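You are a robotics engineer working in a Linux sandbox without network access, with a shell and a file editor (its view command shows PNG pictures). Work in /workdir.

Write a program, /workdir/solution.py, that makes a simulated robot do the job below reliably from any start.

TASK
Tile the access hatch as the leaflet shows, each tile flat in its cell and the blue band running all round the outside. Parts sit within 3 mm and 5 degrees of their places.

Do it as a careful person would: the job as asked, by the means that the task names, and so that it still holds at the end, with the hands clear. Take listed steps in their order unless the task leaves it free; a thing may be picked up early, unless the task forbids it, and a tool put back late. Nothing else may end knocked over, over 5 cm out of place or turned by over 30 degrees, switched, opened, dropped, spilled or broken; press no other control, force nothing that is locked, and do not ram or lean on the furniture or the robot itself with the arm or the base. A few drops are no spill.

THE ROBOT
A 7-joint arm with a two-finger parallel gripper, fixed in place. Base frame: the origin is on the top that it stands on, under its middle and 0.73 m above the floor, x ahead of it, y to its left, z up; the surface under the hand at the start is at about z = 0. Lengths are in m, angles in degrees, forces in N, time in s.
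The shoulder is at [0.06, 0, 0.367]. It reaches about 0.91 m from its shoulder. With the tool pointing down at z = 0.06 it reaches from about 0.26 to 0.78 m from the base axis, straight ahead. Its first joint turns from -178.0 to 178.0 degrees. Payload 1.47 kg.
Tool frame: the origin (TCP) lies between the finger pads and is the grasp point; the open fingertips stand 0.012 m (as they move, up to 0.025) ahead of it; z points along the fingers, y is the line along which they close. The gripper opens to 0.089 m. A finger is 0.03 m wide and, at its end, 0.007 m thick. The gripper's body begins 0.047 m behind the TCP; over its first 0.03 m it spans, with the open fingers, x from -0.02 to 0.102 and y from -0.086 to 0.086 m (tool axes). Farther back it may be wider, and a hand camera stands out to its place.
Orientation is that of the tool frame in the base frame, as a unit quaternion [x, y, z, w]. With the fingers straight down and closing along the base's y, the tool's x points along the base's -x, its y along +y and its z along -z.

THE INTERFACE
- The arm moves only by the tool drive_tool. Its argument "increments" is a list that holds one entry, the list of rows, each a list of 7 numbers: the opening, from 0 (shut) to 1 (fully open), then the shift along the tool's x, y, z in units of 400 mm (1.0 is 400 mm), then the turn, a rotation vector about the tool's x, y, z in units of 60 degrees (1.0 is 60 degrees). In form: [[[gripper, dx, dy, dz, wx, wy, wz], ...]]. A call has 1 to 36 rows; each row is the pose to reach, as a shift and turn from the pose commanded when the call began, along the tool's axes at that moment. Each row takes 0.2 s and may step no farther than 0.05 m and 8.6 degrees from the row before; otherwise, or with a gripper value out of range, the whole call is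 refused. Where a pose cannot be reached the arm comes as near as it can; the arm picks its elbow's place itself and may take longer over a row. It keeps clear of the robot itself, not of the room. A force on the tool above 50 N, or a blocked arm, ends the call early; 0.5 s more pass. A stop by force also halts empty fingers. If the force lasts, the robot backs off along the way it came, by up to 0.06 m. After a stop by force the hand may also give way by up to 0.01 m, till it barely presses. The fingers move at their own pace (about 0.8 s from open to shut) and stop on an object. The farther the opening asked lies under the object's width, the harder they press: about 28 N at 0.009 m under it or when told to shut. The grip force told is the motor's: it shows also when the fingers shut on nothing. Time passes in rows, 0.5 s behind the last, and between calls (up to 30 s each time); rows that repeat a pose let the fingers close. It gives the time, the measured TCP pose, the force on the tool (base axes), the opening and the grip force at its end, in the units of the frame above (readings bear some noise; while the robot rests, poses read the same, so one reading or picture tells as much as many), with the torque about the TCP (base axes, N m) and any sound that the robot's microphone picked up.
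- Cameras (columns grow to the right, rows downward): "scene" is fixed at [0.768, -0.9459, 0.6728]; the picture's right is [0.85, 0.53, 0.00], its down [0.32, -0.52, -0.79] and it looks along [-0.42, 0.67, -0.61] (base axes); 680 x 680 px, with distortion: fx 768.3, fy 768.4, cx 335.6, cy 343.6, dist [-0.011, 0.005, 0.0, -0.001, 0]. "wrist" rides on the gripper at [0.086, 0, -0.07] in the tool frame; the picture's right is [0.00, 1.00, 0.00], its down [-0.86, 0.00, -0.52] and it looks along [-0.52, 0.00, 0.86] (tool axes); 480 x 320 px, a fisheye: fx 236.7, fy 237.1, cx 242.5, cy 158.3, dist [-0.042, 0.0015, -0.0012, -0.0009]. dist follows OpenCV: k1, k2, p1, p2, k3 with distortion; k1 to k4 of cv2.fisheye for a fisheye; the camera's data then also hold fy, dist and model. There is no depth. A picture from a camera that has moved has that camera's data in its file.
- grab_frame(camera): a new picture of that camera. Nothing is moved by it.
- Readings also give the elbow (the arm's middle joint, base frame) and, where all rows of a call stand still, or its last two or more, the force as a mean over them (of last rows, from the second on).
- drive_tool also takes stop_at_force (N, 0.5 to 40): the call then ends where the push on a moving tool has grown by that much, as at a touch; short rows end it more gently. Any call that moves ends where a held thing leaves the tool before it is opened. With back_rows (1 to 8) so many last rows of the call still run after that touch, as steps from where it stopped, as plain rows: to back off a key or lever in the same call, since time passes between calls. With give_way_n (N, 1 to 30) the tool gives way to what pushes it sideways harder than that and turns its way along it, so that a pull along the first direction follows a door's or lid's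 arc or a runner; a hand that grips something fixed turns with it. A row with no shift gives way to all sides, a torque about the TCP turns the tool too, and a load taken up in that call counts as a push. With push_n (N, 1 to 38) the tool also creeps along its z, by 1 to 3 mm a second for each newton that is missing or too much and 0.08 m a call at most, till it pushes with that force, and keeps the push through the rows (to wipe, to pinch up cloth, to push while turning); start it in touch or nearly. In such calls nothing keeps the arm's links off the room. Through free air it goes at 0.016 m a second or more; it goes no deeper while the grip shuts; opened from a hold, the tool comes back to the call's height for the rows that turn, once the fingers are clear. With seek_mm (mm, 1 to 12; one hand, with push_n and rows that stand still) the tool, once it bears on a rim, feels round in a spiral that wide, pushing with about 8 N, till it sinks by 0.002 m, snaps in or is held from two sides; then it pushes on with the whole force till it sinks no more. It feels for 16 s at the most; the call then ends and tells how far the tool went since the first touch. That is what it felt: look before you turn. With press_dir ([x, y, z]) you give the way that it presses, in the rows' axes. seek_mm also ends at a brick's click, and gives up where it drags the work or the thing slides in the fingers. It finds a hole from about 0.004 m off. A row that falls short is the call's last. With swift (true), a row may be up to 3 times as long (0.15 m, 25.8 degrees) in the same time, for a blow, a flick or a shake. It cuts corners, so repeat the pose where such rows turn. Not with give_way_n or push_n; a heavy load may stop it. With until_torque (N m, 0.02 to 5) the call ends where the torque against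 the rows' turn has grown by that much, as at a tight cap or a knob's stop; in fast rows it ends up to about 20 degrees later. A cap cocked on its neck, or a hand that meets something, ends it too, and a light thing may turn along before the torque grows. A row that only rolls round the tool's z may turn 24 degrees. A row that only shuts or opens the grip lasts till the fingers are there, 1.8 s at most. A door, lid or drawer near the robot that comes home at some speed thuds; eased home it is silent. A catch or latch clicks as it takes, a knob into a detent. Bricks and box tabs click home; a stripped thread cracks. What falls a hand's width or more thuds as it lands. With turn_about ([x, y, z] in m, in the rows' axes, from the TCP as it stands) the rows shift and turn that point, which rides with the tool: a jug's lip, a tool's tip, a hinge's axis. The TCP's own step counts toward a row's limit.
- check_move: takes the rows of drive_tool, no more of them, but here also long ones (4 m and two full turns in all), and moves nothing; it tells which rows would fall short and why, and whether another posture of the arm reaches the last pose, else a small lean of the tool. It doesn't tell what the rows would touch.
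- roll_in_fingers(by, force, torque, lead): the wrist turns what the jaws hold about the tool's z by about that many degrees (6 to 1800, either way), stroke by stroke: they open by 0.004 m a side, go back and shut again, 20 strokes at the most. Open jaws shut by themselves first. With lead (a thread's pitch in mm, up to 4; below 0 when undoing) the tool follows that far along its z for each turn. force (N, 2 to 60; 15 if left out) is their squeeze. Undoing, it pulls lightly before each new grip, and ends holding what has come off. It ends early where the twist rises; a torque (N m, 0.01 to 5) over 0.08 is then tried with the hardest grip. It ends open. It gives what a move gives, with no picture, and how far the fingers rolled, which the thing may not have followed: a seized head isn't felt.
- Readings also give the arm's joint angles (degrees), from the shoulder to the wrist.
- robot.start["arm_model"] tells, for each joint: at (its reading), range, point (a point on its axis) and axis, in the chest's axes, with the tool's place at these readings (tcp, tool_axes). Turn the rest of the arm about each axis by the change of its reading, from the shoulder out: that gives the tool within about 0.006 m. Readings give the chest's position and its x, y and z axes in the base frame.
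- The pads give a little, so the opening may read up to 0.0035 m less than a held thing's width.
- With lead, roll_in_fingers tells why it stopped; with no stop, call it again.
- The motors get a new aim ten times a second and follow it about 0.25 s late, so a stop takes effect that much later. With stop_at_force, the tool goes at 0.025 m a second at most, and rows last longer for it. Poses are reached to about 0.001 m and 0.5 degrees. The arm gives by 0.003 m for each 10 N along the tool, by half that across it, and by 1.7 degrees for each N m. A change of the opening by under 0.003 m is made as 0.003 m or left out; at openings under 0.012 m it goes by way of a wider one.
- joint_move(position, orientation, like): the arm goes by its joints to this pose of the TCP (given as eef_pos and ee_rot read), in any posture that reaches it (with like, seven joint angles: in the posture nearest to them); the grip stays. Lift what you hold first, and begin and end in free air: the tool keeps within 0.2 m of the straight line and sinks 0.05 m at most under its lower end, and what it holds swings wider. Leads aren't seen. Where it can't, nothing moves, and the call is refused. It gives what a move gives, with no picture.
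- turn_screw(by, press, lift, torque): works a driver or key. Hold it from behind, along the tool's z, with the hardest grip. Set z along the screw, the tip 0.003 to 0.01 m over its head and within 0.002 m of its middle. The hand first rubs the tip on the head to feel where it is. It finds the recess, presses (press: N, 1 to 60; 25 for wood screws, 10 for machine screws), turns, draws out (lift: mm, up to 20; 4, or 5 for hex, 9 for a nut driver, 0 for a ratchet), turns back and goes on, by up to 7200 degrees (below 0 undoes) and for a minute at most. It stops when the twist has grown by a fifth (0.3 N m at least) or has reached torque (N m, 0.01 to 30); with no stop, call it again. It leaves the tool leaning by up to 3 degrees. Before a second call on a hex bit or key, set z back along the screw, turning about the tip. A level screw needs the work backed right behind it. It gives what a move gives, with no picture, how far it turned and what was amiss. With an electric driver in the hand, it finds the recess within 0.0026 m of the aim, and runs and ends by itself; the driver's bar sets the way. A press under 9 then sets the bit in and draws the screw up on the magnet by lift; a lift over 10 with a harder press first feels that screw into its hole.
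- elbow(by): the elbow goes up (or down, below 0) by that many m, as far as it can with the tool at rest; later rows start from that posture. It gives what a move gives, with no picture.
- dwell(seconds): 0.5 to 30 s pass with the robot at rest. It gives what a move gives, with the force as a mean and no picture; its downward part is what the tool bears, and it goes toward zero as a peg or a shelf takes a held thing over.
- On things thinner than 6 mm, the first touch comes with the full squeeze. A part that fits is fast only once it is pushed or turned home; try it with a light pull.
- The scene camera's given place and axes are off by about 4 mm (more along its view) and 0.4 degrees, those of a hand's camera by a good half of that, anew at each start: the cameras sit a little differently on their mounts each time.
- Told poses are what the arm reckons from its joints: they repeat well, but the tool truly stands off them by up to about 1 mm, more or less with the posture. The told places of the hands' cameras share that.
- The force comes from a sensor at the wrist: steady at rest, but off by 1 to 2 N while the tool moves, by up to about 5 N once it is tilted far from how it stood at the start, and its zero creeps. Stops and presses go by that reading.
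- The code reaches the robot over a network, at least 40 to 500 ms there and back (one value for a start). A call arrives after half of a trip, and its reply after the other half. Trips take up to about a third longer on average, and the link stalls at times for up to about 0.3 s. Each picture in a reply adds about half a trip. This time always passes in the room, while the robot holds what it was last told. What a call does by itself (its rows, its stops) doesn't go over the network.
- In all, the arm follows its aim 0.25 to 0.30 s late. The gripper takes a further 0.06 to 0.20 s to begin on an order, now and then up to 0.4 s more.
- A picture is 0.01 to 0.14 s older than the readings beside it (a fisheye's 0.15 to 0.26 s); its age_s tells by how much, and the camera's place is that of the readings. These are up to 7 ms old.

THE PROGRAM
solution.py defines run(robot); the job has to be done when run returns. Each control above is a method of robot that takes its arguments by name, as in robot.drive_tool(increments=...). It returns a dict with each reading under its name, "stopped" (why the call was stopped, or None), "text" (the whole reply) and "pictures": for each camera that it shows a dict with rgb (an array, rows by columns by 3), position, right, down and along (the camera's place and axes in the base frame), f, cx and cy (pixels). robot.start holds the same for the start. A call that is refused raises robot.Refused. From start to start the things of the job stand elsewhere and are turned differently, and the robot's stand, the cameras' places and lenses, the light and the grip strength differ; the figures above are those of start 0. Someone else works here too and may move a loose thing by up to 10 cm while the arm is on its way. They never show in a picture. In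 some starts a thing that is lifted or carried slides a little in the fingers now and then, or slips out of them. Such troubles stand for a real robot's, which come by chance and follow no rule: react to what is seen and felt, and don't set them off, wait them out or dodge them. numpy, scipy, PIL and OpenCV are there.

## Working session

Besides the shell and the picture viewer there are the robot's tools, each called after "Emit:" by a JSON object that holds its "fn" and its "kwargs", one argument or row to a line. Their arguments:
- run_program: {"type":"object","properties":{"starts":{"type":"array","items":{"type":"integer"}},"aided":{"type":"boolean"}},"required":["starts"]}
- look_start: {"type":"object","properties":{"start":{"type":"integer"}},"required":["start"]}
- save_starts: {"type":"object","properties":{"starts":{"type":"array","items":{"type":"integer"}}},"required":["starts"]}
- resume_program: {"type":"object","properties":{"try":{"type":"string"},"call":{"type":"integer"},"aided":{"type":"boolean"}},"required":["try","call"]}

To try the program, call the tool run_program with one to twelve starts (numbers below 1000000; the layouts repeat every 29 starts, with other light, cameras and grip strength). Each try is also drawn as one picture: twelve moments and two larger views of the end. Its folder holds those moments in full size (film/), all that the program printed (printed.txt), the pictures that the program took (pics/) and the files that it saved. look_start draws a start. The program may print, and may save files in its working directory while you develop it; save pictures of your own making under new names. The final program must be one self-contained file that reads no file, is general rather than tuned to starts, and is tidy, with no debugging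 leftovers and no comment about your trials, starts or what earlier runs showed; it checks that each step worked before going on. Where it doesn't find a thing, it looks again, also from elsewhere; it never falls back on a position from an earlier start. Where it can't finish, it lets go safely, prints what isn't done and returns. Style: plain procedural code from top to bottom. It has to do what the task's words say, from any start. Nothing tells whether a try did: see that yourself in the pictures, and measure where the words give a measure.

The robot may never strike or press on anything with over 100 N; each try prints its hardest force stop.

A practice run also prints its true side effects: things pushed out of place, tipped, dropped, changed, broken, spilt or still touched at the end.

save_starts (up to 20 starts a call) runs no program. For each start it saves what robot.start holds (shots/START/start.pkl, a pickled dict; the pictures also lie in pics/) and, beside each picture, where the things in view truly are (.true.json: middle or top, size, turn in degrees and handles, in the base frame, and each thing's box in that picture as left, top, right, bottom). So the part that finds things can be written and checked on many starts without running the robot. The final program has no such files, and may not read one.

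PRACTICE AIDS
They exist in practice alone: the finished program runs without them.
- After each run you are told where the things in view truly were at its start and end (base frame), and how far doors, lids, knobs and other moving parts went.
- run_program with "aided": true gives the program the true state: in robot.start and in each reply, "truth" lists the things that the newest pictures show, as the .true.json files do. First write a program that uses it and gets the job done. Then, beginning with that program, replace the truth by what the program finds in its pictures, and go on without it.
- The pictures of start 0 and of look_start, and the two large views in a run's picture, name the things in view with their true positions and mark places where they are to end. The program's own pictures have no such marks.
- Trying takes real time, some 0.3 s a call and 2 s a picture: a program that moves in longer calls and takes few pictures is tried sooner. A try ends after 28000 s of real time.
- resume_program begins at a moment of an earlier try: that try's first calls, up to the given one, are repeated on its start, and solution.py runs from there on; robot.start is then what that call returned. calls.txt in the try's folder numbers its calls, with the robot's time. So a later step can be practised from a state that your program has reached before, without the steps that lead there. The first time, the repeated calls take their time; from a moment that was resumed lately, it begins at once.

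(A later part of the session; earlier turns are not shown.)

```bash
cd /workdir; cat dev/p3_arm.py; cat dev/p4_kit.py
```

```text
# ---------------------------------------------------------------- moving the arm

def tip_reach(opening):
    """How far the fingertips stand ahead of the TCP: they swing forward on links as they shut."""
    return np.sqrt(0.055 ** 2 - (opening / 2 - 0.009) ** 2) - 0.0299


def bearing(frame):
    return np.degrees(np.arctan2(frame[1, 3] - SHOULDER[1], frame[0, 3] - SHOULDER[0]))


def twist(tool):
    """About what the last joint reads at this pose."""
    return wrapped(bearing(tool) - heading(tool))


def reachable(tool):
    arm = tool[:3, 3] - WRIST_BACK * tool[:3, 2] - SHOULDER
    along = arm @ tool[:3, 2]
    stretch = np.hypot(along, np.sqrt(arm @ arm - along ** 2) - WRIST_ASIDE)
    return WRIST_RANGE[0] < stretch < WRIST_RANGE[1] and abs(twist(tool)) < MAX_TWIST


def note(job, reply):
    job.tool = pose(*reply["eef_pos"])
    job.tool[:3, :3] = Rotation.from_quat(reply["ee_rot"]).as_matrix()
    job.width = reply["grip_width"]


def holding(job):
    return job.opening == SQUEEZE and abs(job.width - TILE) < 4 * MM


def line(start, goal, step=0.035, turn=7.5):
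    """The poses of a straight move that eases in and out and turns the way the wrist has room to."""
    shift = goal[:3, 3] - start[:3, 3]
    swing = wrapped(bearing(goal) - bearing(start)) - (twist(goal) - twist(start))
    rest = np.radians(turn_between(pose(yaw=swing) @ start, goal))
    count = max(np.linalg.norm(shift) / step, (abs(swing) + np.degrees(np.linalg.norm(rest))) / turn)
    speeds = np.convolve(np.ones(int(count) + 1), np.ones(3))
    return [nudged(start, np.r_[share * shift, 0, 0, share * np.radians(swing)])
            @ nudged(np.eye(4), np.r_[0, 0, 0, share * rest]) for share in np.cumsum(speeds) / speeds.sum()]


def rows_for(job, path):
    rows, turn = [], np.zeros(3)
    for frame in path:
        last, turn = turn, turn_between(job.aim, frame)
        if np.linalg.norm(turn - last) > 180:
            turn *= 1 - 360 / np.linalg.norm(turn)
        rows.append(np.r_[job.opening / FULL_OPENING, relative(job.aim, frame)[:3, 3] / 0.4, turn / 60].tolist())
    return [rows]


def follow(job, path, **options):
    """Drive along the poses; True if the tool got to their end.  job.aim is the commanded pose."""
    for first in range(0, len(path), 36):
        part = path[first:first + 36]
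        reply = job.robot.drive_tool(increments=rows_for(job, part), **options)
        note(job, reply)
        job.aim = part[-1]
        if reply["stopped"]:
            job.aim = min(part, key=lambda frame: np.linalg.norm(frame[:3, 3] - job.tool[:3, 3]))
            job.aim = raised(job.aim, job.tool[2, 3] - job.aim[2, 3])
        shift, turn = relative(job.aim, job.tool)[:3, 3], turn_between(job.aim, job.tool)
        error = max(np.linalg.norm(shift) / MM, np.linalg.norm(turn) * 2)
        if error > 1.6:
            job.aim = job.tool
        if reply["stopped"] or error > 5:
            return False
    return True


def glide(job, goal):
    """A short straight move that ends with the arm at rest."""
    return follow(job, line(job.aim, goal, 0.012) + [goal])


def creep(job, goal, step):
    """A slow move that ends at a light touch; True if it met nothing."""
    return follow(job, line(job.aim, goal, step, 2), stop_at_force=TOUCH)


def set_fingers(job, opening):
    job.opening = opening
    follow(job, [job.aim] * 2)


def swing_over(job, place):
    """Go high over a place by the joints, into the posture with the elbow up."""
    tools = [pose(*place[:2, 3], HIGH, heading(place) + side) @ DOWN for side in (90, -90)]
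    tool = min(tools, key=lambda t: abs(twist(t)))
    try:
        note(job, job.robot.joint_move(
            position=tool[:3, 3].tolist(), orientation=Rotation.from_matrix(tool[:3, :3]).as_quat().tolist(),
            like=[float(bearing(tool)), 0, 0, 120, 0, 60, float(twist(tool))]))
    except job.robot.Refused:
        return False
    job.aim = tool
    return follow(job, [tool] * 2)


# ---------------------------------------------------------------- room for the hand

def hand_points(opening):
    """Points on the hand's underside, as the fingers sweep between this opening and a tile's width."""
    across = np.linspace(-0.5, 0.5, 5) * FINGER_WIDTH
    tips = lattice(across, np.linspace(TILE / 2, opening / 2 + FINGER_THICK, 5), [tip_reach(TILE)])
    finger = np.vstack([tips, lattice(across, [opening / 2 + 0.016], [0])])
    body = lattice(np.linspace(-0.04, 0.11, 7), np.linspace(-0.09, 0.09, 7), [-0.04, -0.12])
    return np.vstack([finger, finger * [1, -1, 1], body])


def headroom(job, tool, opening, but=None):
    """How far the hand, at this pose in the hatch's frame, could sink before it touches the kit."""
    points = carry(tool, hand_points(opening))
    x, y, z = points.T
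    top = np.full(len(points), -BOARD_DEPTH)
    top[(np.abs(x) < RIM_X + 0.02) & (np.abs(y) < RIM_Y + 0.02)] = -RIM_DEPTH
    top[(np.abs(x) < RIM_X - 4 * MM) & (np.abs(y) < RIM_Y - 4 * MM)] = -RIB_DEPTH
    top[(np.abs(x) < LEAFLET_HALF + 0.02) & (y > LEAFLET_FOOT - 0.012 + LEAFLET_SLOPE * (z + BOARD_DEPTH))] = HIGH
    room = np.min(z - top)
    blocks = [(raised(rest, -THICK), REST) for rest in job.rests]
    blocks += [(tile.frame, TILE) for tile in job.tiles if tile is not but]
    for frame, size in blocks:
        local = (points - frame[:3, 3]) @ frame[:3, :3]
        room = local[np.abs(local[:, :2]).max(1) < size / 2 + MM, 2].min(initial=room)
    return room


def route(job, goal, then=()):
    """A clear way to a pose that the arm can go on from, or None.  It turns over the hatch if need be."""
    if not reachable(goal):
        return None
    hub = carry(job.hatch, np.array([0, -PITCH, 0]))
    by_hub = [pose(*(hub - frame[:3, 3])[:2]) @ frame for frame in (job.aim, goal)]
    least = min(5 * MM, headroom(job, relative(job.hatch, job.aim), job.opening))
    for stops in ([job.aim, goal], [job.aim, *by_hub, goal]):
        path = [frame for leg in zip(stops, stops[1:]) for frame in line(*leg)]
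        if all(headroom(job, relative(job.hatch, frame), job.opening) > least - MM for frame in path):
            sparse = path[::-(len(path) // 30 + 2)][::-1] + list(then)
            if "fall short" not in job.robot.check_move(increments=rows_for(job, sparse))["text"]:
                return path + [goal] * 2
    return None


def travel(job, goal, then=()):
    """Go to a pose through free air; False if there is no way there."""
    path = route(job, goal, then)
    if path is not None and not follow(job, path):
        raise Mishap("the arm was stopped on its way")
    return path is not None


# ---------------------------------------------------------------- keeping track of the kit
# job.tiles lists the tiles that lie about, with poses in the hatch's frame.  An exact one was
# measured from close by and lies flat; it then serves as a landmark.

def new_tile(kind, frame):
    return SimpleNamespace(kind=kind, frame=frame, exact=False, nudges=0)


def forget(job, tile):
    job.tiles = [other for other in job.tiles if other is not tile]


def top_of(frame):
    return carry(frame, TILE_BODY)[:, 2].max()


def over_hatch(frame):
    return (np.abs(frame[:2, 3]) < np.array([RIM_X, RIM_Y]) + TILE / 2).all()


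def places_in(cell):
    """The poses in which a tile is right for this cell."""
    column, row, kind, turn = cell
    return [pose(column * PITCH, row * PITCH, 0, turn + more) for more in ALIKE_TURNS[kind]]


def lies_near(tile, cell, shift, turn):
    return tile.kind == cell[2] and any(
        apart(tile.frame, place) < shift and abs(wrapped(heading(tile.frame) - heading(place))) < turn
        for place in places_in(cell))


def seated(tile, cell):
    return lies_near(tile, cell, 2.8 * MM, 4) and abs(top_of(tile.frame)) < 2 * MM


def empty_cells(job):
    return [cell for cell in PATTERN if not any(seated(tile, cell) for tile in job.tiles)]


def loose_tiles(job):
    return [tile for tile in job.tiles if not any(seated(tile, cell) for cell in PATTERN)]


def look(job):
    view = make_view(job.robot.grab_frame(camera="wrist")["pictures"]["wrist"], job.mount)
    hide_hand(view, job.tool, job.width)
    return view


def fit_kit(job, view, guess, doubt, landmarks):
    """Fit the hatch by the bare stretches of its rim and by some tiles."""
    clear = view.clear.copy()
    for tile in job.tiles:
        hide(view, clear, carry(guess @ tile.frame, TILE_BODY))
    bare = sample(clear, project(view, carry(guess, RIM.points)), cv2.INTER_NEAREST)[0] > 0
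    parts = [(RIM.points[bare], RIM.normals[bare], RIM.change[bare], RIM.width[bare])]
    for tile in landmarks:
        model = MODELS[tile.kind]
        parts.append((carry(tile.frame, model.points), model.normals @ tile.frame[:3, :3].T, model.change, model.width))
    points, normals, change, width = (np.concatenate(part) for part in zip(*parts))
    if len(points) < 30:
        return SimpleNamespace(frame=guess, match=0.0)
    return fit(view, SimpleNamespace(points=points, normals=normals, change=change, width=width), guess, doubt)


def hatch_in(job, view, near):
    """The hatch's pose as this picture shows it around a place, or None if it isn't where it was."""
    landmarks = [tile for tile in job.tiles if tile.exact and apart(tile.frame, near) < 0.14]
    found = fit_kit(job, view, job.hatch, spread(1.2, 0.6, 0.3, 0.15), landmarks)
    return found.frame if found.match > 0.55 and apart(found.frame, job.hatch) < 3 * MM else None


def follow_hatch(job, view):
    """The hatch's pose as this picture shows it, or None.  job.hatch follows if the board was moved."""
    landmarks = [tile for tile in job.tiles if tile.exact and over_hatch(tile.frame)]
    found = fit_kit(job, view, job.hatch, spread(8 if not landmarks else 3, 3, 1.5, 0.3), landmarks)
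    if found.match < 0.75:
        guesses = [guess @ pose(yaw=180) if guess[:3, 0] @ job.hatch[:3, 0] < 0 else guess
                   for guess in search_hatch(view, job.hatch, 0.32)]
        fits = [fit_kit(job, view, guess, spread(4, 2, 1.5, 0.3), landmarks) for guess in guesses]
        found = max(fits + [found], key=lambda f: f.match)
        if found.match < 0.75:
            return None
    if apart(found.frame, job.hatch) > 1.5 * MM or abs(heading(relative(job.hatch, found.frame))) > 0.5:
        job.hatch = levelled(found.frame, job.hatch[2, 3])
    return found.frame


def survey(job):
    """Look round till all the tiles are accounted for; gives the pictures that it took."""
    views, sightings, tiles = [], [], []
    for stand in SURVEY_STANDS:
        if not travel(job, job.hatch @ pose(*stand) @ DOWN):
            continue
        view = look(job)
        hatch = follow_hatch(job, view)
        if hatch is None:
            continue
        views.append(view)
        sightings += [(found.distance, new_tile(found.kind, relative(hatch, found.frame)))
                      for found in search_tiles(view, hatch, 0.46)]
        tiles = merged([tile for _, tile in sorted(sightings, key=lambda s: s[0])], job.tiles)
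        if len(views) > 1 and len(tiles) == len(PATTERN):
            break
    if not views:
        raise Stuck("the hatch is out of sight")
    job.tiles = tiles
    return views


def merged(sightings, known):
    """One entry for each tile: the known one where it lies as it did, or is covered by another."""
    def unmoved(tile, other):
        shift = carry(tile.frame, TILE_BODY[:, None]) - carry(other.frame, TILE_BODY)
        turn = wrapped(heading(tile.frame) - heading(other.frame), 360 / len(ALIKE_TURNS[tile.kind]))
        return tile.kind == other.kind and abs(turn) < 5 and np.linalg.norm(shift, axis=2).min(0).max() < 3.5 * MM

    def wanted(tile):
        return sum(other.kind == tile.kind for other in tiles) < KINDS.count(tile.kind)

    tiles = []
    for tile in sightings:
        if wanted(tile) and all(apart(tile.frame, other.frame) > 0.025 for other in tiles):
            tiles.append(next((other for other in known if other.exact and unmoved(tile, other)), tile))
    for tile in known:
        covered = any(apart(tile.frame, other.frame) < 0.065 and top_of(other.frame) > tile.frame[2, 3] + 7 * MM
                      for other in tiles)
        if covered and wanted(tile) and not any(unmoved(tile, other) for other in tiles):
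            tiles.append(tile)
    return tiles


def look_again(job, find, offsets):
    """What `find` gives from a picture here or, as glare may hide a glaze, from a little aside."""
    start = job.aim
    found = find(look(job))
    for offset in offsets:
        if found is None and travel(job, start @ offset):
            found = find(look(job))
    return found


def examine(job, tile):
    """Measure a tile from close by; gives its pose in the base frame."""
    def find(view):
        guess = job.hatch @ tile.frame
        found = fit_tile(view, tile.kind, guess, spread(3.5, 2, 3, 3))
        if found is None or found.match < 0.85:
            near = [f for f in search_tiles(view, levelled(guess, guess[2, 3]), 0.09)
                    if f.kind == tile.kind and apart(f.frame, guess) < 0.03]
            found = max(near, key=lambda f: f.match, default=found)
        if found is None:
            return None
        hatch = hatch_in(job, view, tile.frame) if over_hatch(tile.frame) else job.hatch
        if hatch is None:
            return None
        tile.frame, tile.exact = relative(hatch, found.frame), False
        for level in [0] if over_hatch(tile.frame) else [ON_REST, ON_BOARD]:
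            if tilt(tile.frame) < 2 and abs(tile.frame[2, 3] - level) < 1.3 * MM:
                flat = fit(view, MODELS[tile.kind], hatch @ levelled(tile.frame, level), spread(1, 0.01, 1, 0.01))
                tile.frame, tile.exact = levelled(relative(hatch, flat.frame), level), True
        return hatch @ tile.frame

    tile.exact = False
    frame = look_again(job, find, [pose(-0.05, 0, -0.02), pose(0, 0.06, -0.03), pose(0, -0.06, -0.03)])
    if frame is None:
        forget(job, tile)
        raise Mishap("a tile is not where it was")
    return frame


# ---------------------------------------------------------------- getting ready

def find_hatch(job):
    """Find the hatch and stand over it: first where the scene camera sees it, else by a sweep."""
    glide(job, raised(job.aim, max(HIGH - job.tool[2, 3], 0)))
    sweep = [pose(0, 0, 0, turn) @ pose(0.45, 0, FACE_HEIGHT) for turn in (0, -45, 45, -90, 90, -135, 135)]
    scene = make_view(job.robot.start["pictures"]["scene"])
    for place in [spot_hatch(scene, pose(0.3, 0, FACE_HEIGHT), 0.8)] + sweep:
        for _ in range(3):
            if place is None or not swing_over(job, place):
                break
            place = spot_hatch(look(job), levelled(job.tool, FACE_HEIGHT), 0.45)
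            if place is not None and apart(place, job.tool) < 0.05:
                job.hatch = place
                return
    raise Stuck("the hatch was not found")


def face_leaflet(job):
    """Turn the hatch's frame so that y points to the leaflet, which stands on the side free of tiles."""
    if sum(tile.frame[1, 3] for tile in job.tiles) > 0:
        job.hatch = job.hatch @ pose(yaw=180)
        for tile in job.tiles:
            tile.frame = pose(yaw=180) @ tile.frame


def feel_height(job):
    """Set the hatch's height by a touch of the shut fingers on the floor of a cell."""
    for column in (0, -1, 1, -2, 2):
        tips = job.hatch @ pose(column * PITCH, 0, -THICK, 90) @ DOWN @ pose(z=-tip_reach(0))
        clear = all(apart(job.hatch @ tile.frame, tips) > 0.06 for tile in job.tiles)
        if not clear or not travel(job, raised(tips, 0.04)):
            continue
        set_fingers(job, 0)
        touched = creep(job, raised(tips, 8 * MM), 4 * MM) and not creep(job, raised(tips, -8 * MM), 0.5 * MM)
        rise = job.tool[2, 3] - tips[2, 3]
        glide(job, raised(tips, 0.04))
        set_fingers(job, GAPE)
        if touched and abs(rise) < 7 * MM:
            job.hatch = raised(job.hatch, rise)
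            return
    raise Stuck("the floor of the hatch was not felt")


def calibrate(job, views):
    """Solve for the camera's mount and the places of the hatch and the resting tiles, all together."""
    tiles = [tile for tile in job.tiles if tilt(tile.frame) < 4 and abs(tile.frame[2, 3] - ON_REST) < 3.5 * MM]
    models = [RIM] + [MODELS[tile.kind] for tile in tiles]
    places = [pose()] + [levelled(tile.frame, ON_REST) for tile in tiles]
    hatches = [(view, follow_hatch(job, view)) for view in views]
    guesses = [(view, [hatch @ place for place in places]) for view, hatch in hatches if hatch is not None]
    frames = [job.hatch @ place for place in places]

    def shifted(values):
        for view in views:
            set_mount(view, values[:6] * MM)
        return [nudged(frame, np.array([x, y, 0, 0, 0, turn]) * MM)
                for frame, (x, y, turn) in zip(frames, values[6:].reshape(-1, 3))]

    def errors(values):
        moved = shifted(values)
        return np.concatenate([misfit(edges, moved[index]) * edges.weight for index, edges in fits] + [values / 20])

    for doubt in (spread(3.5, 2, 2, 0.5), spread(1.5, 1, 0.5, 0.2)):
        fits = [(index, fit(view, models[index], guess, doubt))
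                for view, seen_at in guesses for index, guess in enumerate(seen_at)
                if np.linalg.norm(guess[:3, 3] - view.origin) < 0.42]
        fits = [(index, found.edges) for index, found in fits if found.match > 0.8 and found.seen > 0.5]
        if sum(index == 0 for index, _ in fits) < 3:
            raise Stuck("the hatch was not seen well enough to set the camera by")
        start = np.r_[job.mount / MM, np.zeros(3 * len(frames))]
        values = least_squares(errors, start, loss="soft_l1", f_scale=0.5, max_nfev=12).x
        job.mount, frames = values[:6] * MM, shifted(values)
        guesses = [(view, frames) for view in views]
    job.hatch = frames[0]
    for index, tile in enumerate(tiles, 1):
        sightings = sum(seen == index for seen, _ in fits)
        if sightings:
            tile.frame, tile.exact = relative(job.hatch, frames[index]), sightings > 2


def get_ready(job):
    find_hatch(job)
    views = survey(job)
    face_leaflet(job)
    for stand in CLOSE_STANDS:
        if travel(job, job.hatch @ pose(*stand) @ DOWN):
            views.append(look(job))
    feel_height(job)
    calibrate(job, views)
```

```bash
cd /workdir; cat dev/p5_job.py; cat dev/devlog.py; cat dev/build.sh; cat dev/ed.py; cat dev/summ.py
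```

```text
# ---------------------------------------------------------------- choosing a grip

def grip_pose(turn, lean, depth):
    """The tool's pose in a tile's frame, with the middle of the fingertips this far under its face."""
    return pose(0, 0, -depth, turn) @ DOWN @ pose(pitch=lean) @ pose(z=-tip_reach(TILE))


def hover(job, frame, grip):
    """The tool's pose, in the base frame, with a tile lifted from its place to the height for carrying."""
    return job.hatch @ raised(frame, max(CARRY_GAP - carry(frame, TILE_BODY)[:, 2].min(), 0.025)) @ grip


def in_reach(job, frame, grip):
    return reachable(job.hatch @ frame @ grip) and reachable(hover(job, frame, grip))


def depth_for(job, frame, turn, lean, but):
    """How deep the open fingers can reach down a tile's sides without touching anything else."""
    return DEEP + min(0, headroom(job, frame @ grip_pose(turn, lean, DEEP), GAPE, but) - 0.7 * MM)


def grips_on(job, frame, but=None):
    """The grips that the arm can take on a tile in this pose, as (cost, turn, lean, depth)."""
    for turn in (0, 90, 180, 270):
        for lean in LEANS:
            grip = grip_pose(turn, lean, DEEP)
            if in_reach(job, frame, grip) and (depth := depth_for(job, frame, turn, lean, but)) >= SHALLOW:
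                tool = job.hatch @ frame @ grip
                yield tilt(tool) / 5 + abs(lean) / 10 + (twist(tool) / 120) ** 2 + (DEEP - depth) / MM, turn, lean, depth


def direct_grips(job, frame, cell, but=None):
    """Those of the grips with which the tile can go straight into the cell."""
    for cost, turn, lean, depth in grips_on(job, frame, but):
        for place in places_in(cell):
            if abs(lean) <= 10 and tilt(frame) < 5 and in_reach(job, place, grip_pose(turn, lean, DEEP)):
                room = headroom(job, place @ grip_pose(turn, lean, 0), RELEASE, but)
                deepest = min(depth, room + MAX_DROP)
                if deepest >= SHALLOW:
                    awkward = (twist(job.hatch @ place @ grip_pose(turn, lean, deepest)) / 120) ** 2
                    yield cost + awkward + (max(deepest - room, 0) + depth - deepest) / MM, turn, lean, deepest


def free_rests(job):
    return [rest for rest in job.rests if all(apart(rest, tile.frame) > 0.075 for tile in job.tiles)]


# ---------------------------------------------------------------- handling a tile

def take(job, tile, turn, lean, depth):
    """Look at the tile under the hand, pinch it and lift it; False if that has to be planned anew."""
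    expected = tile.frame
    frame = examine(job, tile)
    depth = min(depth, depth_for(job, tile.frame, turn, lean, tile))
    moved = np.abs(carry(tile.frame, TILE_BODY) - carry(expected, TILE_BODY)).max() > 6 * MM
    if moved or depth < SHALLOW or any(seated(tile, cell) for cell in PATTERN):
        return False
    forget(job, tile)
    if tile.exact and tile.frame[2, 3] == ON_REST and all(apart(rest, tile.frame) > REST for rest in job.rests):
        job.rests.append(levelled(tile.frame, ON_REST))
    tool = frame @ grip_pose(turn, lean, depth)
    if not glide(job, raised(tool, 0.012)) or not creep(job, tool, 1.5 * MM):
        raise Mishap("something is in the fingers' way")
    set_fingers(job, SQUEEZE)
    if not holding(job):
        raise Mishap("the fingers missed a tile")
    tile.grip = relative(frame, job.tool)
    if not glide(job, hover(job, tile.frame, tile.grip)) or not holding(job):
        raise Mishap("a tile slipped out")
    return True


def carry_to(job, tile, place):
    """Bring the held tile over a place; False if the arm cannot set it down there with this grip."""
    return in_reach(job, place, tile.grip) and travel(
        job, hover(job, place, tile.grip), then=[job.hatch @ place @ tile.grip])


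def release(job, tile, place):
    """Open the fingers a little, lift them off, and see how the tile lies."""
    set_fingers(job, RELEASE)
    glide(job, hover(job, place, tile.grip))
    set_fingers(job, GAPE)
    tile.frame, tile.nudges = place, 0
    job.tiles.append(tile)
    examine(job, tile)


def line_up(job, tile, place):
    """Measure the held tile in the fingers, and the hatch under it; gives the hatch's pose."""
    def find(view):
        for slid in (pose(), pose(0.007), pose(-0.007), pose(pitch=12), pose(pitch=-12), pose(z=-0.006)):
            guess = job.tool @ np.linalg.inv(tile.grip) @ slid
            found = fit_tile(view, tile.kind, guess, spread(2.5, 2.5, 2, 4))
            if found is not None and found.match > 0.8:
                tile.grip = relative(found.frame, job.tool)
                hide(view, view.clear, carry(found.frame, TILE_BODY))
                return hatch_in(job, view, place)
        return None

    hatch = look_again(job, find, [pose(z=-0.012, pitch=15), pose(z=-0.005, yaw=35), pose(z=-0.005, yaw=-35)])
    if hatch is None:
        raise Mishap("the held tile could not be lined up with its cell")
    return hatch


def lay(job, tile, cell):
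    """Lower the held tile into its cell and let it go; False if it cannot go in with this grip."""
    def drop_at(place):
        return max(0.0, -headroom(job, place @ tile.grip, RELEASE))

    places = sorted(places_in(cell), key=lambda p: drop_at(p) / MM + abs(twist(job.hatch @ p @ tile.grip)) / 100)
    place = next((p for p in places if drop_at(p) < MAX_DROP + MM and carry_to(job, tile, p)), None)
    if place is None:
        return False
    # A cell at the rim has more play on that side than towards its ribs.
    place = pose(int(cell[0] / 2) * 0.4 * MM, cell[1] * 0.4 * MM) @ place
    for tries_left in (2, 1, 0):
        tool = line_up(job, tile, place) @ place @ tile.grip
        if drop_at(place) > MAX_DROP + MM or not reachable(tool):
            return False
        if np.linalg.norm(turn_between(job.aim, tool)) > 3:
            glide(job, hover(job, place, tile.grip))
        for height, step in ((13, 3), (6, 1.5), (-2.5, 0.5)):
            if not creep(job, raised(tool, height * MM), step * MM):
                break
        above = job.tool[2, 3] - tool[2, 3]
        if not holding(job) or above < drop_at(place) + 1.5 * MM or (tries_left == 0 and above < 6 * MM):
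            release(job, tile, place)
            return True
        if not glide(job, hover(job, place, tile.grip)):
            raise Mishap("a tile slipped out")
    return False


def park(job, tile):
    """Put the held tile on a free rest, turned so that a new grip can take it straight to its cell."""
    cell = next(cell for cell in empty_cells(job) if cell[2] == tile.kind)
    options = []
    for rest in sorted(free_rests(job), key=lambda r: apart(r, pose()))[:5]:
        for turn in (0, 90, 180, 270):
            place = pose(*rest[:3, 3], turn)
            tool = job.hatch @ place @ tile.grip
            if in_reach(job, place, tile.grip) and headroom(job, place @ tile.grip, GAPE) > 0:
                cost = min((grip[0] for grip in direct_grips(job, place, cell)), default=50)
                options.append((cost + 5 * apart(tool, job.tool) + abs(twist(tool) - twist(job.tool)) / 200, place))
    place = next((p for _, p in sorted(options, key=lambda o: o[0]) if carry_to(job, tile, p)), None)
    if place is None:
        raise Mishap("no rest is free")
    tool = job.hatch @ place @ tile.grip
    if creep(job, raised(tool, 6 * MM), 3 * MM):
        creep(job, raised(tool, -9 * MM), 0.7 * MM)
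    release(job, tile, place)


def square_up(job, tile):
    """Shut the fingers round a cell, just over the laid faces, to push a tile off the ribs into it."""
    middle = pose(*np.round(tile.frame[:2, 3] / PITCH) * PITCH)
    miss_x, miss_y = np.abs(relative(middle, tile.frame)[:2, 3])
    turns = (0, 180) if (miss_y > miss_x) != (tile.nudges % 2 == 1) else (90, 270)
    tile.nudges += 1
    for grip in (grip_pose(turn, 0, -1.2 * MM) for turn in turns):
        if headroom(job, middle @ grip, FULL_OPENING, tile) > 0 and travel(job, raised(job.hatch @ middle @ grip, 0.03)):
            tool = examine(job, tile) @ relative(tile.frame, middle) @ grip
            if abs(top_of(tile.frame)) < 2 * MM:
                return
            set_fingers(job, FULL_OPENING)
            if creep(job, raised(tool, 5 * MM), 3 * MM) and creep(job, tool, MM):
                set_fingers(job, TILE)
            set_fingers(job, GAPE)
            glide(job, raised(tool, 0.03))
            examine(job, tile)
            return


def let_go(job):
    """Set down what is held, right where it is, and lift the open fingers clear."""
    if holding(job):
        creep(job, raised(job.aim, -0.055), 1.5 * MM)
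        set_fingers(job, RELEASE)
    glide(job, raised(job.aim, max(FACE_HEIGHT + 0.055 - job.tool[2, 3], 0)))
    set_fingers(job, GAPE)


# ---------------------------------------------------------------- the job

def do_next(job):
    """One step: seat a tile that sits on the ribs, else clear a stray one, else fill the next cell."""
    cells, loose = empty_cells(job), loose_tiles(job)
    for tile in loose:
        if tile.nudges < 4 and any(lies_near(tile, cell, 9 * MM, 10) for cell in cells):
            return square_up(job, tile)
    strays = [tile for tile in loose if over_hatch(tile.frame) or top_of(tile.frame) > 4.5 * MM]
    options = []
    for tile in strays or [tile for tile in loose if tile.kind == cells[0][2]]:
        far = 5 * apart(tile.frame, places_in(cells[0])[0]) - (top_of(tile.frame) / MM if strays else 0)
        if not strays:
            options += [(far + cost, tile, grip, True) for cost, *grip in direct_grips(job, tile.frame, cells[0], tile)]
        options += [(far + cost + 6, tile, grip, False) for cost, *grip in grips_on(job, tile.frame, tile)]
    for _, tile, (turn, lean, depth), direct in sorted(options, key=lambda option: option[0]):
        grip = grip_pose(turn, lean, depth)
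        if travel(job, hover(job, tile.frame, grip), then=[job.hatch @ tile.frame @ grip]):
            if take(job, tile, turn, lean, depth) and not (direct and lay(job, tile, cells[0])):
                park(job, tile)
            return None
    for tile in strays:
        if tile.nudges < 4 and (np.abs(tile.frame[:2, 3]) < [RIM_X, RIM_Y]).all():
            return square_up(job, tile)
    raise Mishap("no tile for the next step can be taken")


def tile_hatch(job):
    """Fill the cells in their order, then look the whole hatch over."""
    mishaps, checks = 0, 0
    for _ in range(100):
        try:
            if empty_cells(job):
                do_next(job)
            else:
                survey(job)
                checks += 1
            if not empty_cells(job) and checks:
                return
        except Mishap as mishap:
            mishaps += 1
            if mishaps > 20:
                raise Stuck(mishap) from None
            print(f"Looking round again: {mishap}.")
            let_go(job)
            survey(job)
    raise Stuck("it takes too many steps")


def run(robot):
    job = SimpleNamespace(robot=robot, opening=GAPE, mount=np.zeros(6), hatch=None, tiles=[], rests=[])
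    note(job, robot.start)
    job.aim = job.tool
    try:
        get_ready(job)
        tile_hatch(job)
        print("All fifteen tiles lie in their cells.")
    except (Stuck, Mishap, robot.Refused) as trouble:
        print(f"Not finished: {trouble}. Cells not done (column, row): {[cell[:2] for cell in empty_cells(job)]}")
        let_go(job)
    glide(job, raised(job.aim, max(FACE_HEIGHT + 0.18 - job.tool[2, 3], 0)))


# ================= DEV LOGGING (not part of the final program)
import pickle as _pk, time as _time, traceback as _tb
np.set_printoptions(precision=2, suppress=True, linewidth=200)
_L = {'f': None, 'job': None, 't': 0, 'n': 0, 'truth': None, 'calls': 0}
def _log(*a):
    if _L['f'] is None: _L['f'] = open('log.txt', 'w')
    print(f"[{_L['calls']:4d} {_L['t']:6.1f}]", *a, file=_L['f'], flush=True)
def _p(f):
    return 'None' if f is None else '(%.1f %.1f %.1f | %.1f t%.1f)' % (*f[:3, 3] * 1e3, heading(f), tilt(f))
def _d(a, b):
    return '%s %s' % ((b[:3, 3] - a[:3, 3]) * 1e3, np.degrees(Rotation.from_matrix(b[:3, :3] @ a[:3, :3].T).as_rotvec()))
class _Robot:
    def __init__(s, r): s.r = r; s.start = r.start; s.Refused = r.Refused
    def __getattr__(s, name):
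        def call(**kw):
            _L['calls'] += 1
            try: out = getattr(s.r, name)(**kw)
            except s.r.Refused as e:
                _log('REFUSED', name, e); raise
            _L['t'] = out.get('t', _L['t']) or _L['t']
            if out.get('truth'): _L['truth'] = out['truth']
            if name == 'check_move':
                if 'every row' not in out['text']: _log('  check:', out['text'][:200])
            elif name == 'grab_frame':
                _L['n'] = _L['calls']; j = _L['job']
                _pk.dump(dict(pic=out['pictures'][kw['camera']], tool=j.tool, width=j.width, mount=j.mount, hatch=j.hatch, tiles=[dict(vars(t)) for t in j.tiles], truth=out.get('truth')), open('v%04d.pkl' % _L['calls'], 'wb'))
            else:
                _L['last'] = out
                if out['stopped'] and 'as much as was asked' not in out['stopped']: _log('  STOPPED', out['stopped'][:200])
                snd = [l for l in out['text'].split('\n') if 'sound' in l.lower() or 'heard' in l.lower()]
                if snd: _log('  SOUND', snd)
            return out
        return call
def _wrap(name, show):
    inner = globals()[name]
    def outer(*a, **k):
        t0 = _time.process_time()
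        try: r = inner(*a, **k)
        except Exception as e:
            _log(name, 'RAISED', repr(e)); raise
        s = show(r, *a, **k)
        if s: _log(name, s, 'cpu %.1f' % (_time.process_time() - t0) if _time.process_time() - t0 > 1 else '')
        return r
    globals()[name] = outer
def _note(r, job, reply): _L['job'] = job
_wrap('note', _note)
_wrap('spot_hatch', lambda r, *a: _p(r))
_wrap('follow_hatch', lambda r, job, v: _p(r))
_wrap('search_tiles', lambda r, *a: str(len(r)))
_wrap('survey', lambda r, job: f'{len(r)} views ' + ' '.join(t.kind[0] + ('!' if t.exact else '') + _p(t.frame) for t in job.tiles))
_wrap('feel_height', lambda r, job: _p(job.hatch))
_wrap('calibrate', lambda r, job, v: f'{job.mount*1e3} {_p(job.hatch)} ' + ' '.join(t.kind[0] + ('!' if t.exact else '') + _p(t.frame) for t in job.tiles))
_wrap('fit_kit', lambda r, job, v, g, d, l: f'   match {r.match:.2f} marks {len(l)} ' + _d(g, r.frame))
_wrap('fit_tile', lambda r, v, k, g, d: None if d[0] > 0.0039 else ('   None' if r is None else f'   {k} match {r.match:.2f} like {r.likeness:.2f} seen {r.seen:.2f} ' + _d(g, r.frame)))
_wrap('examine', lambda r, job, t: f'{t.kind} {_p(t.frame)} exact {t.exact}' + (' off %s' % (wrapped(t.frame[:2, 3] * 1e3, PITCH * 1e3)) if over_hatch(t.frame) else ''))
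_wrap('take', lambda r, job, t, turn, lean, depth: f'{r} {t.kind} turn {turn} lean {lean} depth {depth*1e3:.1f} w {job.width*1e3:.1f} F {_L["last"]["grasp_force"]} q {_L["last"]["joint angles"]}')
_wrap('line_up', lambda r, job, t, p: 'tips in tile ' + _p(t.grip @ pose(z=tip_reach(TILE))))
_wrap('creep', lambda r, job, g, s: None if r and s > 0.002 else f'   {r} err ' + _d(g, job.tool) + f' F {_L["last"]["ft_force"]}')
_wrap('lay', lambda r, job, t, c: f'{r} {c} ' + ('SEATED' if r and seated(t, c) else 'NOT SEATED') + '\n')
_wrap('park', lambda r, job, t: 'done\n')
_wrap('square_up', lambda r, job, t: f'{t.nudges} {_p(t.frame)}\n')
_wrap('let_go', lambda r, job: 'done')
_wrap('route', lambda r, job, g, then=(): 'NONE ' + _p(relative(job.hatch, g)) if r is None else None)
_wrap('follow', lambda r, job, p, **k: None if r or k else 'FAILED ' + _d(p[-1], job.tool) + str(_L['last']['joint angles']))
_run = run
def run(robot):
    try: _run(_Robot(robot))
    except Exception: _log(_tb.format_exc()); raise
    _log('cpu total', _time.process_time())
#!/bin/bash
cd /workdir/dev
cat p1_head.py p2_vision.py p3_arm.py p4_kit.py p5_job.py > sol.py
if [ "$1" = final ]; then cp sol.py ../solution.py; else cat sol.py devlog.py $2 > ../solution.py; fi
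python -c "import ast;ast.parse(open('/workdir/solution.py').read())"; wc -l sol.py
import sys
def sub(path, *pairs):
    s=open(path).read()
    for a,b in zip(pairs[::2],pairs[1::2]):
        assert s.count(a)==1,(path,s.count(a),a)
        s=s.replace(a,b)
    open(path,'w').write(s)
def between(path,a,b,new):
    s=open(path).read(); i=s.index(a); j=s.index(b,i) if b else len(s)
    open(path,'w').write(s[:i]+new+s[j:])
import sys,re,glob,numpy as np
for d in sorted(sum((glob.glob(f'/workdir/runs/{a}*') for a in sys.argv[1:]),[])):
    try: L=open(d+'/log.txt').read().split('\n')
    except FileNotFoundError: continue
    print('==',d.split('/')[-1],L[-2][:50],'| lays',sum(' lay True' in l for l in L),'parks',sum(' park ' in l for l in L),'line_ups',sum(' line_up ' in l for l in L),'squares',sum(' square_up ' in l for l in L),'surveys',sum(' survey ' in l for l in L), 'noroute',sum('route NONE' in l for l in L))
    off=np.array([[float(x) for x in re.search(r'off \[(.*)\]',L[i-1]).group(1).split()] for i,l in enumerate(L) if ' lay True' in l and 'off [' in L[i-1]])
    cells=np.array([[int(x) for x in re.search(r'True \((-?\d), (-?\d)',l).groups()] for i,l in enumerate(L) if ' lay True' in l and 'off [' in L[i-1]])
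    if len(off): e=off-0.4*np.c_[np.trunc(cells[:,0]/2),cells[:,1]]; print('   off rms',e.std(0).round(2),'mean',e.mean(0).round(2),'max',np.abs(e).max(0).round(2), '| depth',sorted(round(-float(l.split('(')[1].split()[2]),1) for l in L if 'tips in tile' in l)[:4], '|',[l.split('calibrate')[1].split(')')[0] for l in L if ' calibrate ' in l])
    for l in L:
        if re.search('RAISED|STOPPED|SOUND|FAILED|REFUSED|NOT SEATED|take False|lay False|square_up|Traceback|Error',l): print('  ',l[:170])
```

```bash
cd /workdir; python dev/summ.py 010 | cut -c1-200; ls runs/010_start2 | head -20; cat runs/010_start2/printed.txt | tail -30
```

```text
== 010_start0 [ 349  583.8] cpu total 18.809355835 | lays 15 parks 4 line_ups 15 squares 0 surveys 2 noroute 1
   off rms [0.25 0.27] mean [-0.09  0.02] max [0.58 0.4 ] | depth [2.4, 2.6, 3.2, 3.2] | [' [-0.56 -0.82  4.21  2.42  5.08 -0.74] (460.0 -220.0 29.1 | -45.0 t0.0']
== 010_start1 [ 488 1017.5] cpu total 118.422931532 | lays 14 parks 3 line_ups 14 squares 0 surveys 21 noroute 5
   off rms [0.35 0.48] mean [-0.1  -0.17] max [0.67 0.96] | depth [2.6, 2.9, 3.2, 3.7] | [' [-1.63 -3.96 -1.73 -1.13  0.4   5.93] (459.8 -290.4 29.7 | -44.8 t0.0']
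   [  81  158.8] follow FAILED [-0.31 -1.51 15.15] [-0.04  0.11  0.29][-32.9, -2.1, 12.4, 181.2, 20.5, 1.1, -86.3] 
   [  81  158.8] take RAISED Mishap("something is in the fingers' way")
   [  82  160.0] follow FAILED [ 0.1  0.2 -9.5] [ 0.15 -0.06 -0.  ][-31.0, -2.5, 10.9, 181.2, 22.1, 1.5, -87.5] 
   [ 218  399.8] follow FAILED [ 1.23 -2.35  4.75] [-0.26 -0.01 -0.04][-28.1, 76.4, -29.6, 45.8, 32.1, 63.6, -4.3] 
   [ 218  399.8] take RAISED Mishap('the fingers missed a tile')
== 010_start2 [ 942 1603.2] cpu total 143.170380861 | lays 14 parks 16 line_ups 41 squares 18 surveys 21 noroute 2
   off rms [0.36 0.17] mean [0.1  0.06] max [0.67 0.33] | depth [1.7, 1.7, 2.0, 2.3] | [' [ 0.64 -0.74 -0.38  3.52  4.77  0.01] (495.6 -184.8 28.7 | -45.1 t0.0']
   [  84  146.9]   STOPPED stopped in row 6: the held thing left the tool; the commanded pose is now the measured one
   [  84  146.9] follow FAILED [ 0.2  0.8 -0.3] [-0.15 -0.55  0.11][0.6, 0.9, -8.9, 177.9, -37.9, 0.4, -14.8] 
   [  84  146.9] take RAISED Mishap('a tile slipped out')
   [  95  168.4] take False star turn 0 lean 0 depth 5.0 w 66.1 F 0.1 q [-22.6, 36.0, -20.1, 116.0, 22.5, 31.2, -10.9] 
   [ 121  210.4]   STOPPED stopped in row 11: the held thing left the tool; the commanded pose is now the measured one
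   [ 121  210.4] follow FAILED [-60.73  64.41  -0.2 ] [  0.3   -0.14 -21.81][2.8, 29.3, -16.2, 127.7, 18.8, 25.3, 38.2] 
   [ 121  210.4] lay RAISED Mishap('the arm was stopped on its way')
   [ 185  314.0]   STOPPED stopped in row 6: the held thing left the tool; the commanded pose is now the measured one
   [ 185  314.0] follow FAILED [ 0.5 -0.3  0.4] [-0.   -0.    0.11][-15.0, 68.0, -19.0, 55.0, 20.7, 59.7, 100.0] 
   [ 185  314.0] take RAISED Mishap('a tile slipped out')
   [ 211  361.9] take False border turn 180 lean 0 depth 5.0 w 66.1 F 0.0 q [-26.8, 67.2, 4.2, 54.2, -4.3, 59.6, 20.3] 
   [ 220  375.6]   STOPPED stopped in row 7: the held thing left the tool; the commanded pose is now the measured one
   [ 220  375.6] follow FAILED [ 65.95 -13.85   0.  ] [ -0.31  -0.05 -47.92][-23.1, 52.8, -3.2, 81.2, 3.4, 46.0, 65.4] 
   [ 220  375.6] lay RAISED Mishap('the arm was stopped on its way')
   [ 303  513.8]   STOPPED stopped in row 7: the held thing left the tool; the commanded pose is now the measured one
   [ 303  513.8] follow FAILED [ 5.54 -7.66 -0.4 ] [-0.19 -0.17 -0.39][-8.5, 37.4, -17.3, 112.8, 19.7, 32.4, 6.3] 
   [ 303  513.8] lay RAISED Mishap('the arm was stopped on its way')
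   [ 371  644.8] lay False (2, 0, 'border', -90) NOT SEATED
   [ 400  689.4] lay False (2, 0, 'border', -90) NOT SEATED
   [ 429  733.3] lay False (2, 0, 'border', -90) NOT SEATED
   [ 458  777.9] lay False (2, 0, 'border', -90) NOT SEATED
   [ 487  822.6] lay False (2, 0, 'border', -90) NOT SEATED
   [ 516  868.8] lay False (2, 0, 'border', -90) NOT SEATED
   [ 545  913.1] lay False (2, 0, 'border', -90) NOT SEATED
   [ 574  958.0] lay False (2, 0, 'border', -90) NOT SEATED
   [ 603 1002.5] lay False (2, 0, 'border', -90) NOT SEATED
   [ 620 1029.9]   STOPPED stopped in row 13: the held thing left the tool; the commanded pose is now the measured one
   [ 620 1029.9] follow FAILED [-7.71 -2.03 -0.  ] [-0.27  0.09 -3.7 ][-35.8, 41.6, 9.0, 103.3, -11.0, 35.6, -61.5] 
   [ 620 1029.9] lay RAISED Mishap('the arm was stopped on its way')
   [ 634 1060.0] square_up 1 (-55.7 55.3 0.0 | 0.1 t0.0)
   [ 637 1062.2] square_up 1 (0.6 -0.0 0.0 | 0.0 t0.0)
   [ 640 1066.0] take False border turn 180 lean -12 depth 5.0 w 66.1 F 0.1 q [-47.1, 41.5, 18.8, 103.9, -19.2, 41.3, -44.2] 
   [ 747 1236.9]   STOPPED stopped in row 11: the held thing left the tool; the commanded pose is now the measured one
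   [ 747 1236.9] follow FAILED [ 0.54  0.05 -0.4 ] [-0.11  0.04 -0.29][-29.4, 20.1, 1.8, 142.5, -1.8, 17.2, 19.2] 
   [ 747 1236.9] lay RAISED Mishap('the arm was stopped on its way')
   [ 798 1324.2] square_up 1 (-55.7 55.4 0.0 | 0.1 t0.0)
   [ 801 1326.4] square_up 1 (0.6 0.1 0.0 | 0.0 t0.0)
   [ 812 1349.2] square_up 1 (55.5 56.0 0.0 | 0.0 t0.0)
   [ 815 1351.6] square_up 1 (-55.6 55.4 0.0 | 0.0 t0.0)
   [ 818 1353.8] square_up 1 (0.6 0.1 0.0 | -0.0 t0.0)
   [ 821 1355.8] square_up 1 (-56.4 0.2 -2.0 | 1.0 t0.6)
   [ 832 1378.5] square_up 1 (-55.7 55.4 0.0 | 0.1 t0.0)
   [ 835 1380.7] square_up 1 (0.6 0.1 0.0 | 0.0 t0.0)
   [ 838 1382.7] square_up 1 (-56.2 0.2 -1.8 | 1.0 t0.9)
   [ 889 1506.9] square_up 1 (0.4 -56.2 0.0 | -179.9 t0.0)
   [ 892 1509.4] square_up 1 (110.4 -55.4 0.0 | 179.9 t0.0)
   [ 903 1531.4] square_up 1 (-55.7 55.5 0.0 | -0.0 t0.0)
   [ 906 1533.6] square_up 1 (0.6 0.1 0.0 | -0.0 t0.0)
   [ 909 1535.6] square_up 1 (54.1 0.4 -1.5 | 0.3 t0.5)
   [ 912 1538.0] square_up 1 (-56.1 0.2 -1.6 | 1.0 t0.9)
   [ 915 1542.2] square_up 1 (111.9 0.6 0.0 | -90.4 t0.0)
calls.txt
film
film.png
log.txt
pics
printed.txt
solution.py
v0004.pkl
v0007.pkl
v0010.pkl
v0013.pkl
v0016.pkl
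v0019.pkl
v0029.pkl
v0036.pkl
v0043.pkl
v0046.pkl
v0053.pkl
v0060.pkl
v0063.pkl
Looking round again: a tile slipped out.
Looking round again: the arm was stopped on its way.
Looking round again: a tile slipped out.
Looking round again: the arm was stopped on its way.
Looking round again: the arm was stopped on its way.
Looking round again: the arm was stopped on its way.
Looking round again: the arm was stopped on its way.
Looking round again: no tile for the next step can be taken.
Looking round again: no tile for the next step can be taken.
Looking round again: no tile for the next step can be taken.
Looking round again: no tile for the next step can be taken.
Looking round again: no tile for the next step can be taken.
Looking round again: no tile for the next step can be taken.
Looking round again: no tile for the next step can be taken.
Looking round again: no tile for the next step can be taken.
Looking round again: no tile for the next step can be taken.
Looking round again: no tile for the next step can be taken.
Looking round again: no tile for the next step can be taken.
Looking round again: no tile for the next step can be taken.
Looking round again: no tile for the next step can be taken.
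Not finished: no tile for the next step can be taken. Cells not done (column, row): [(1, -1)]
```

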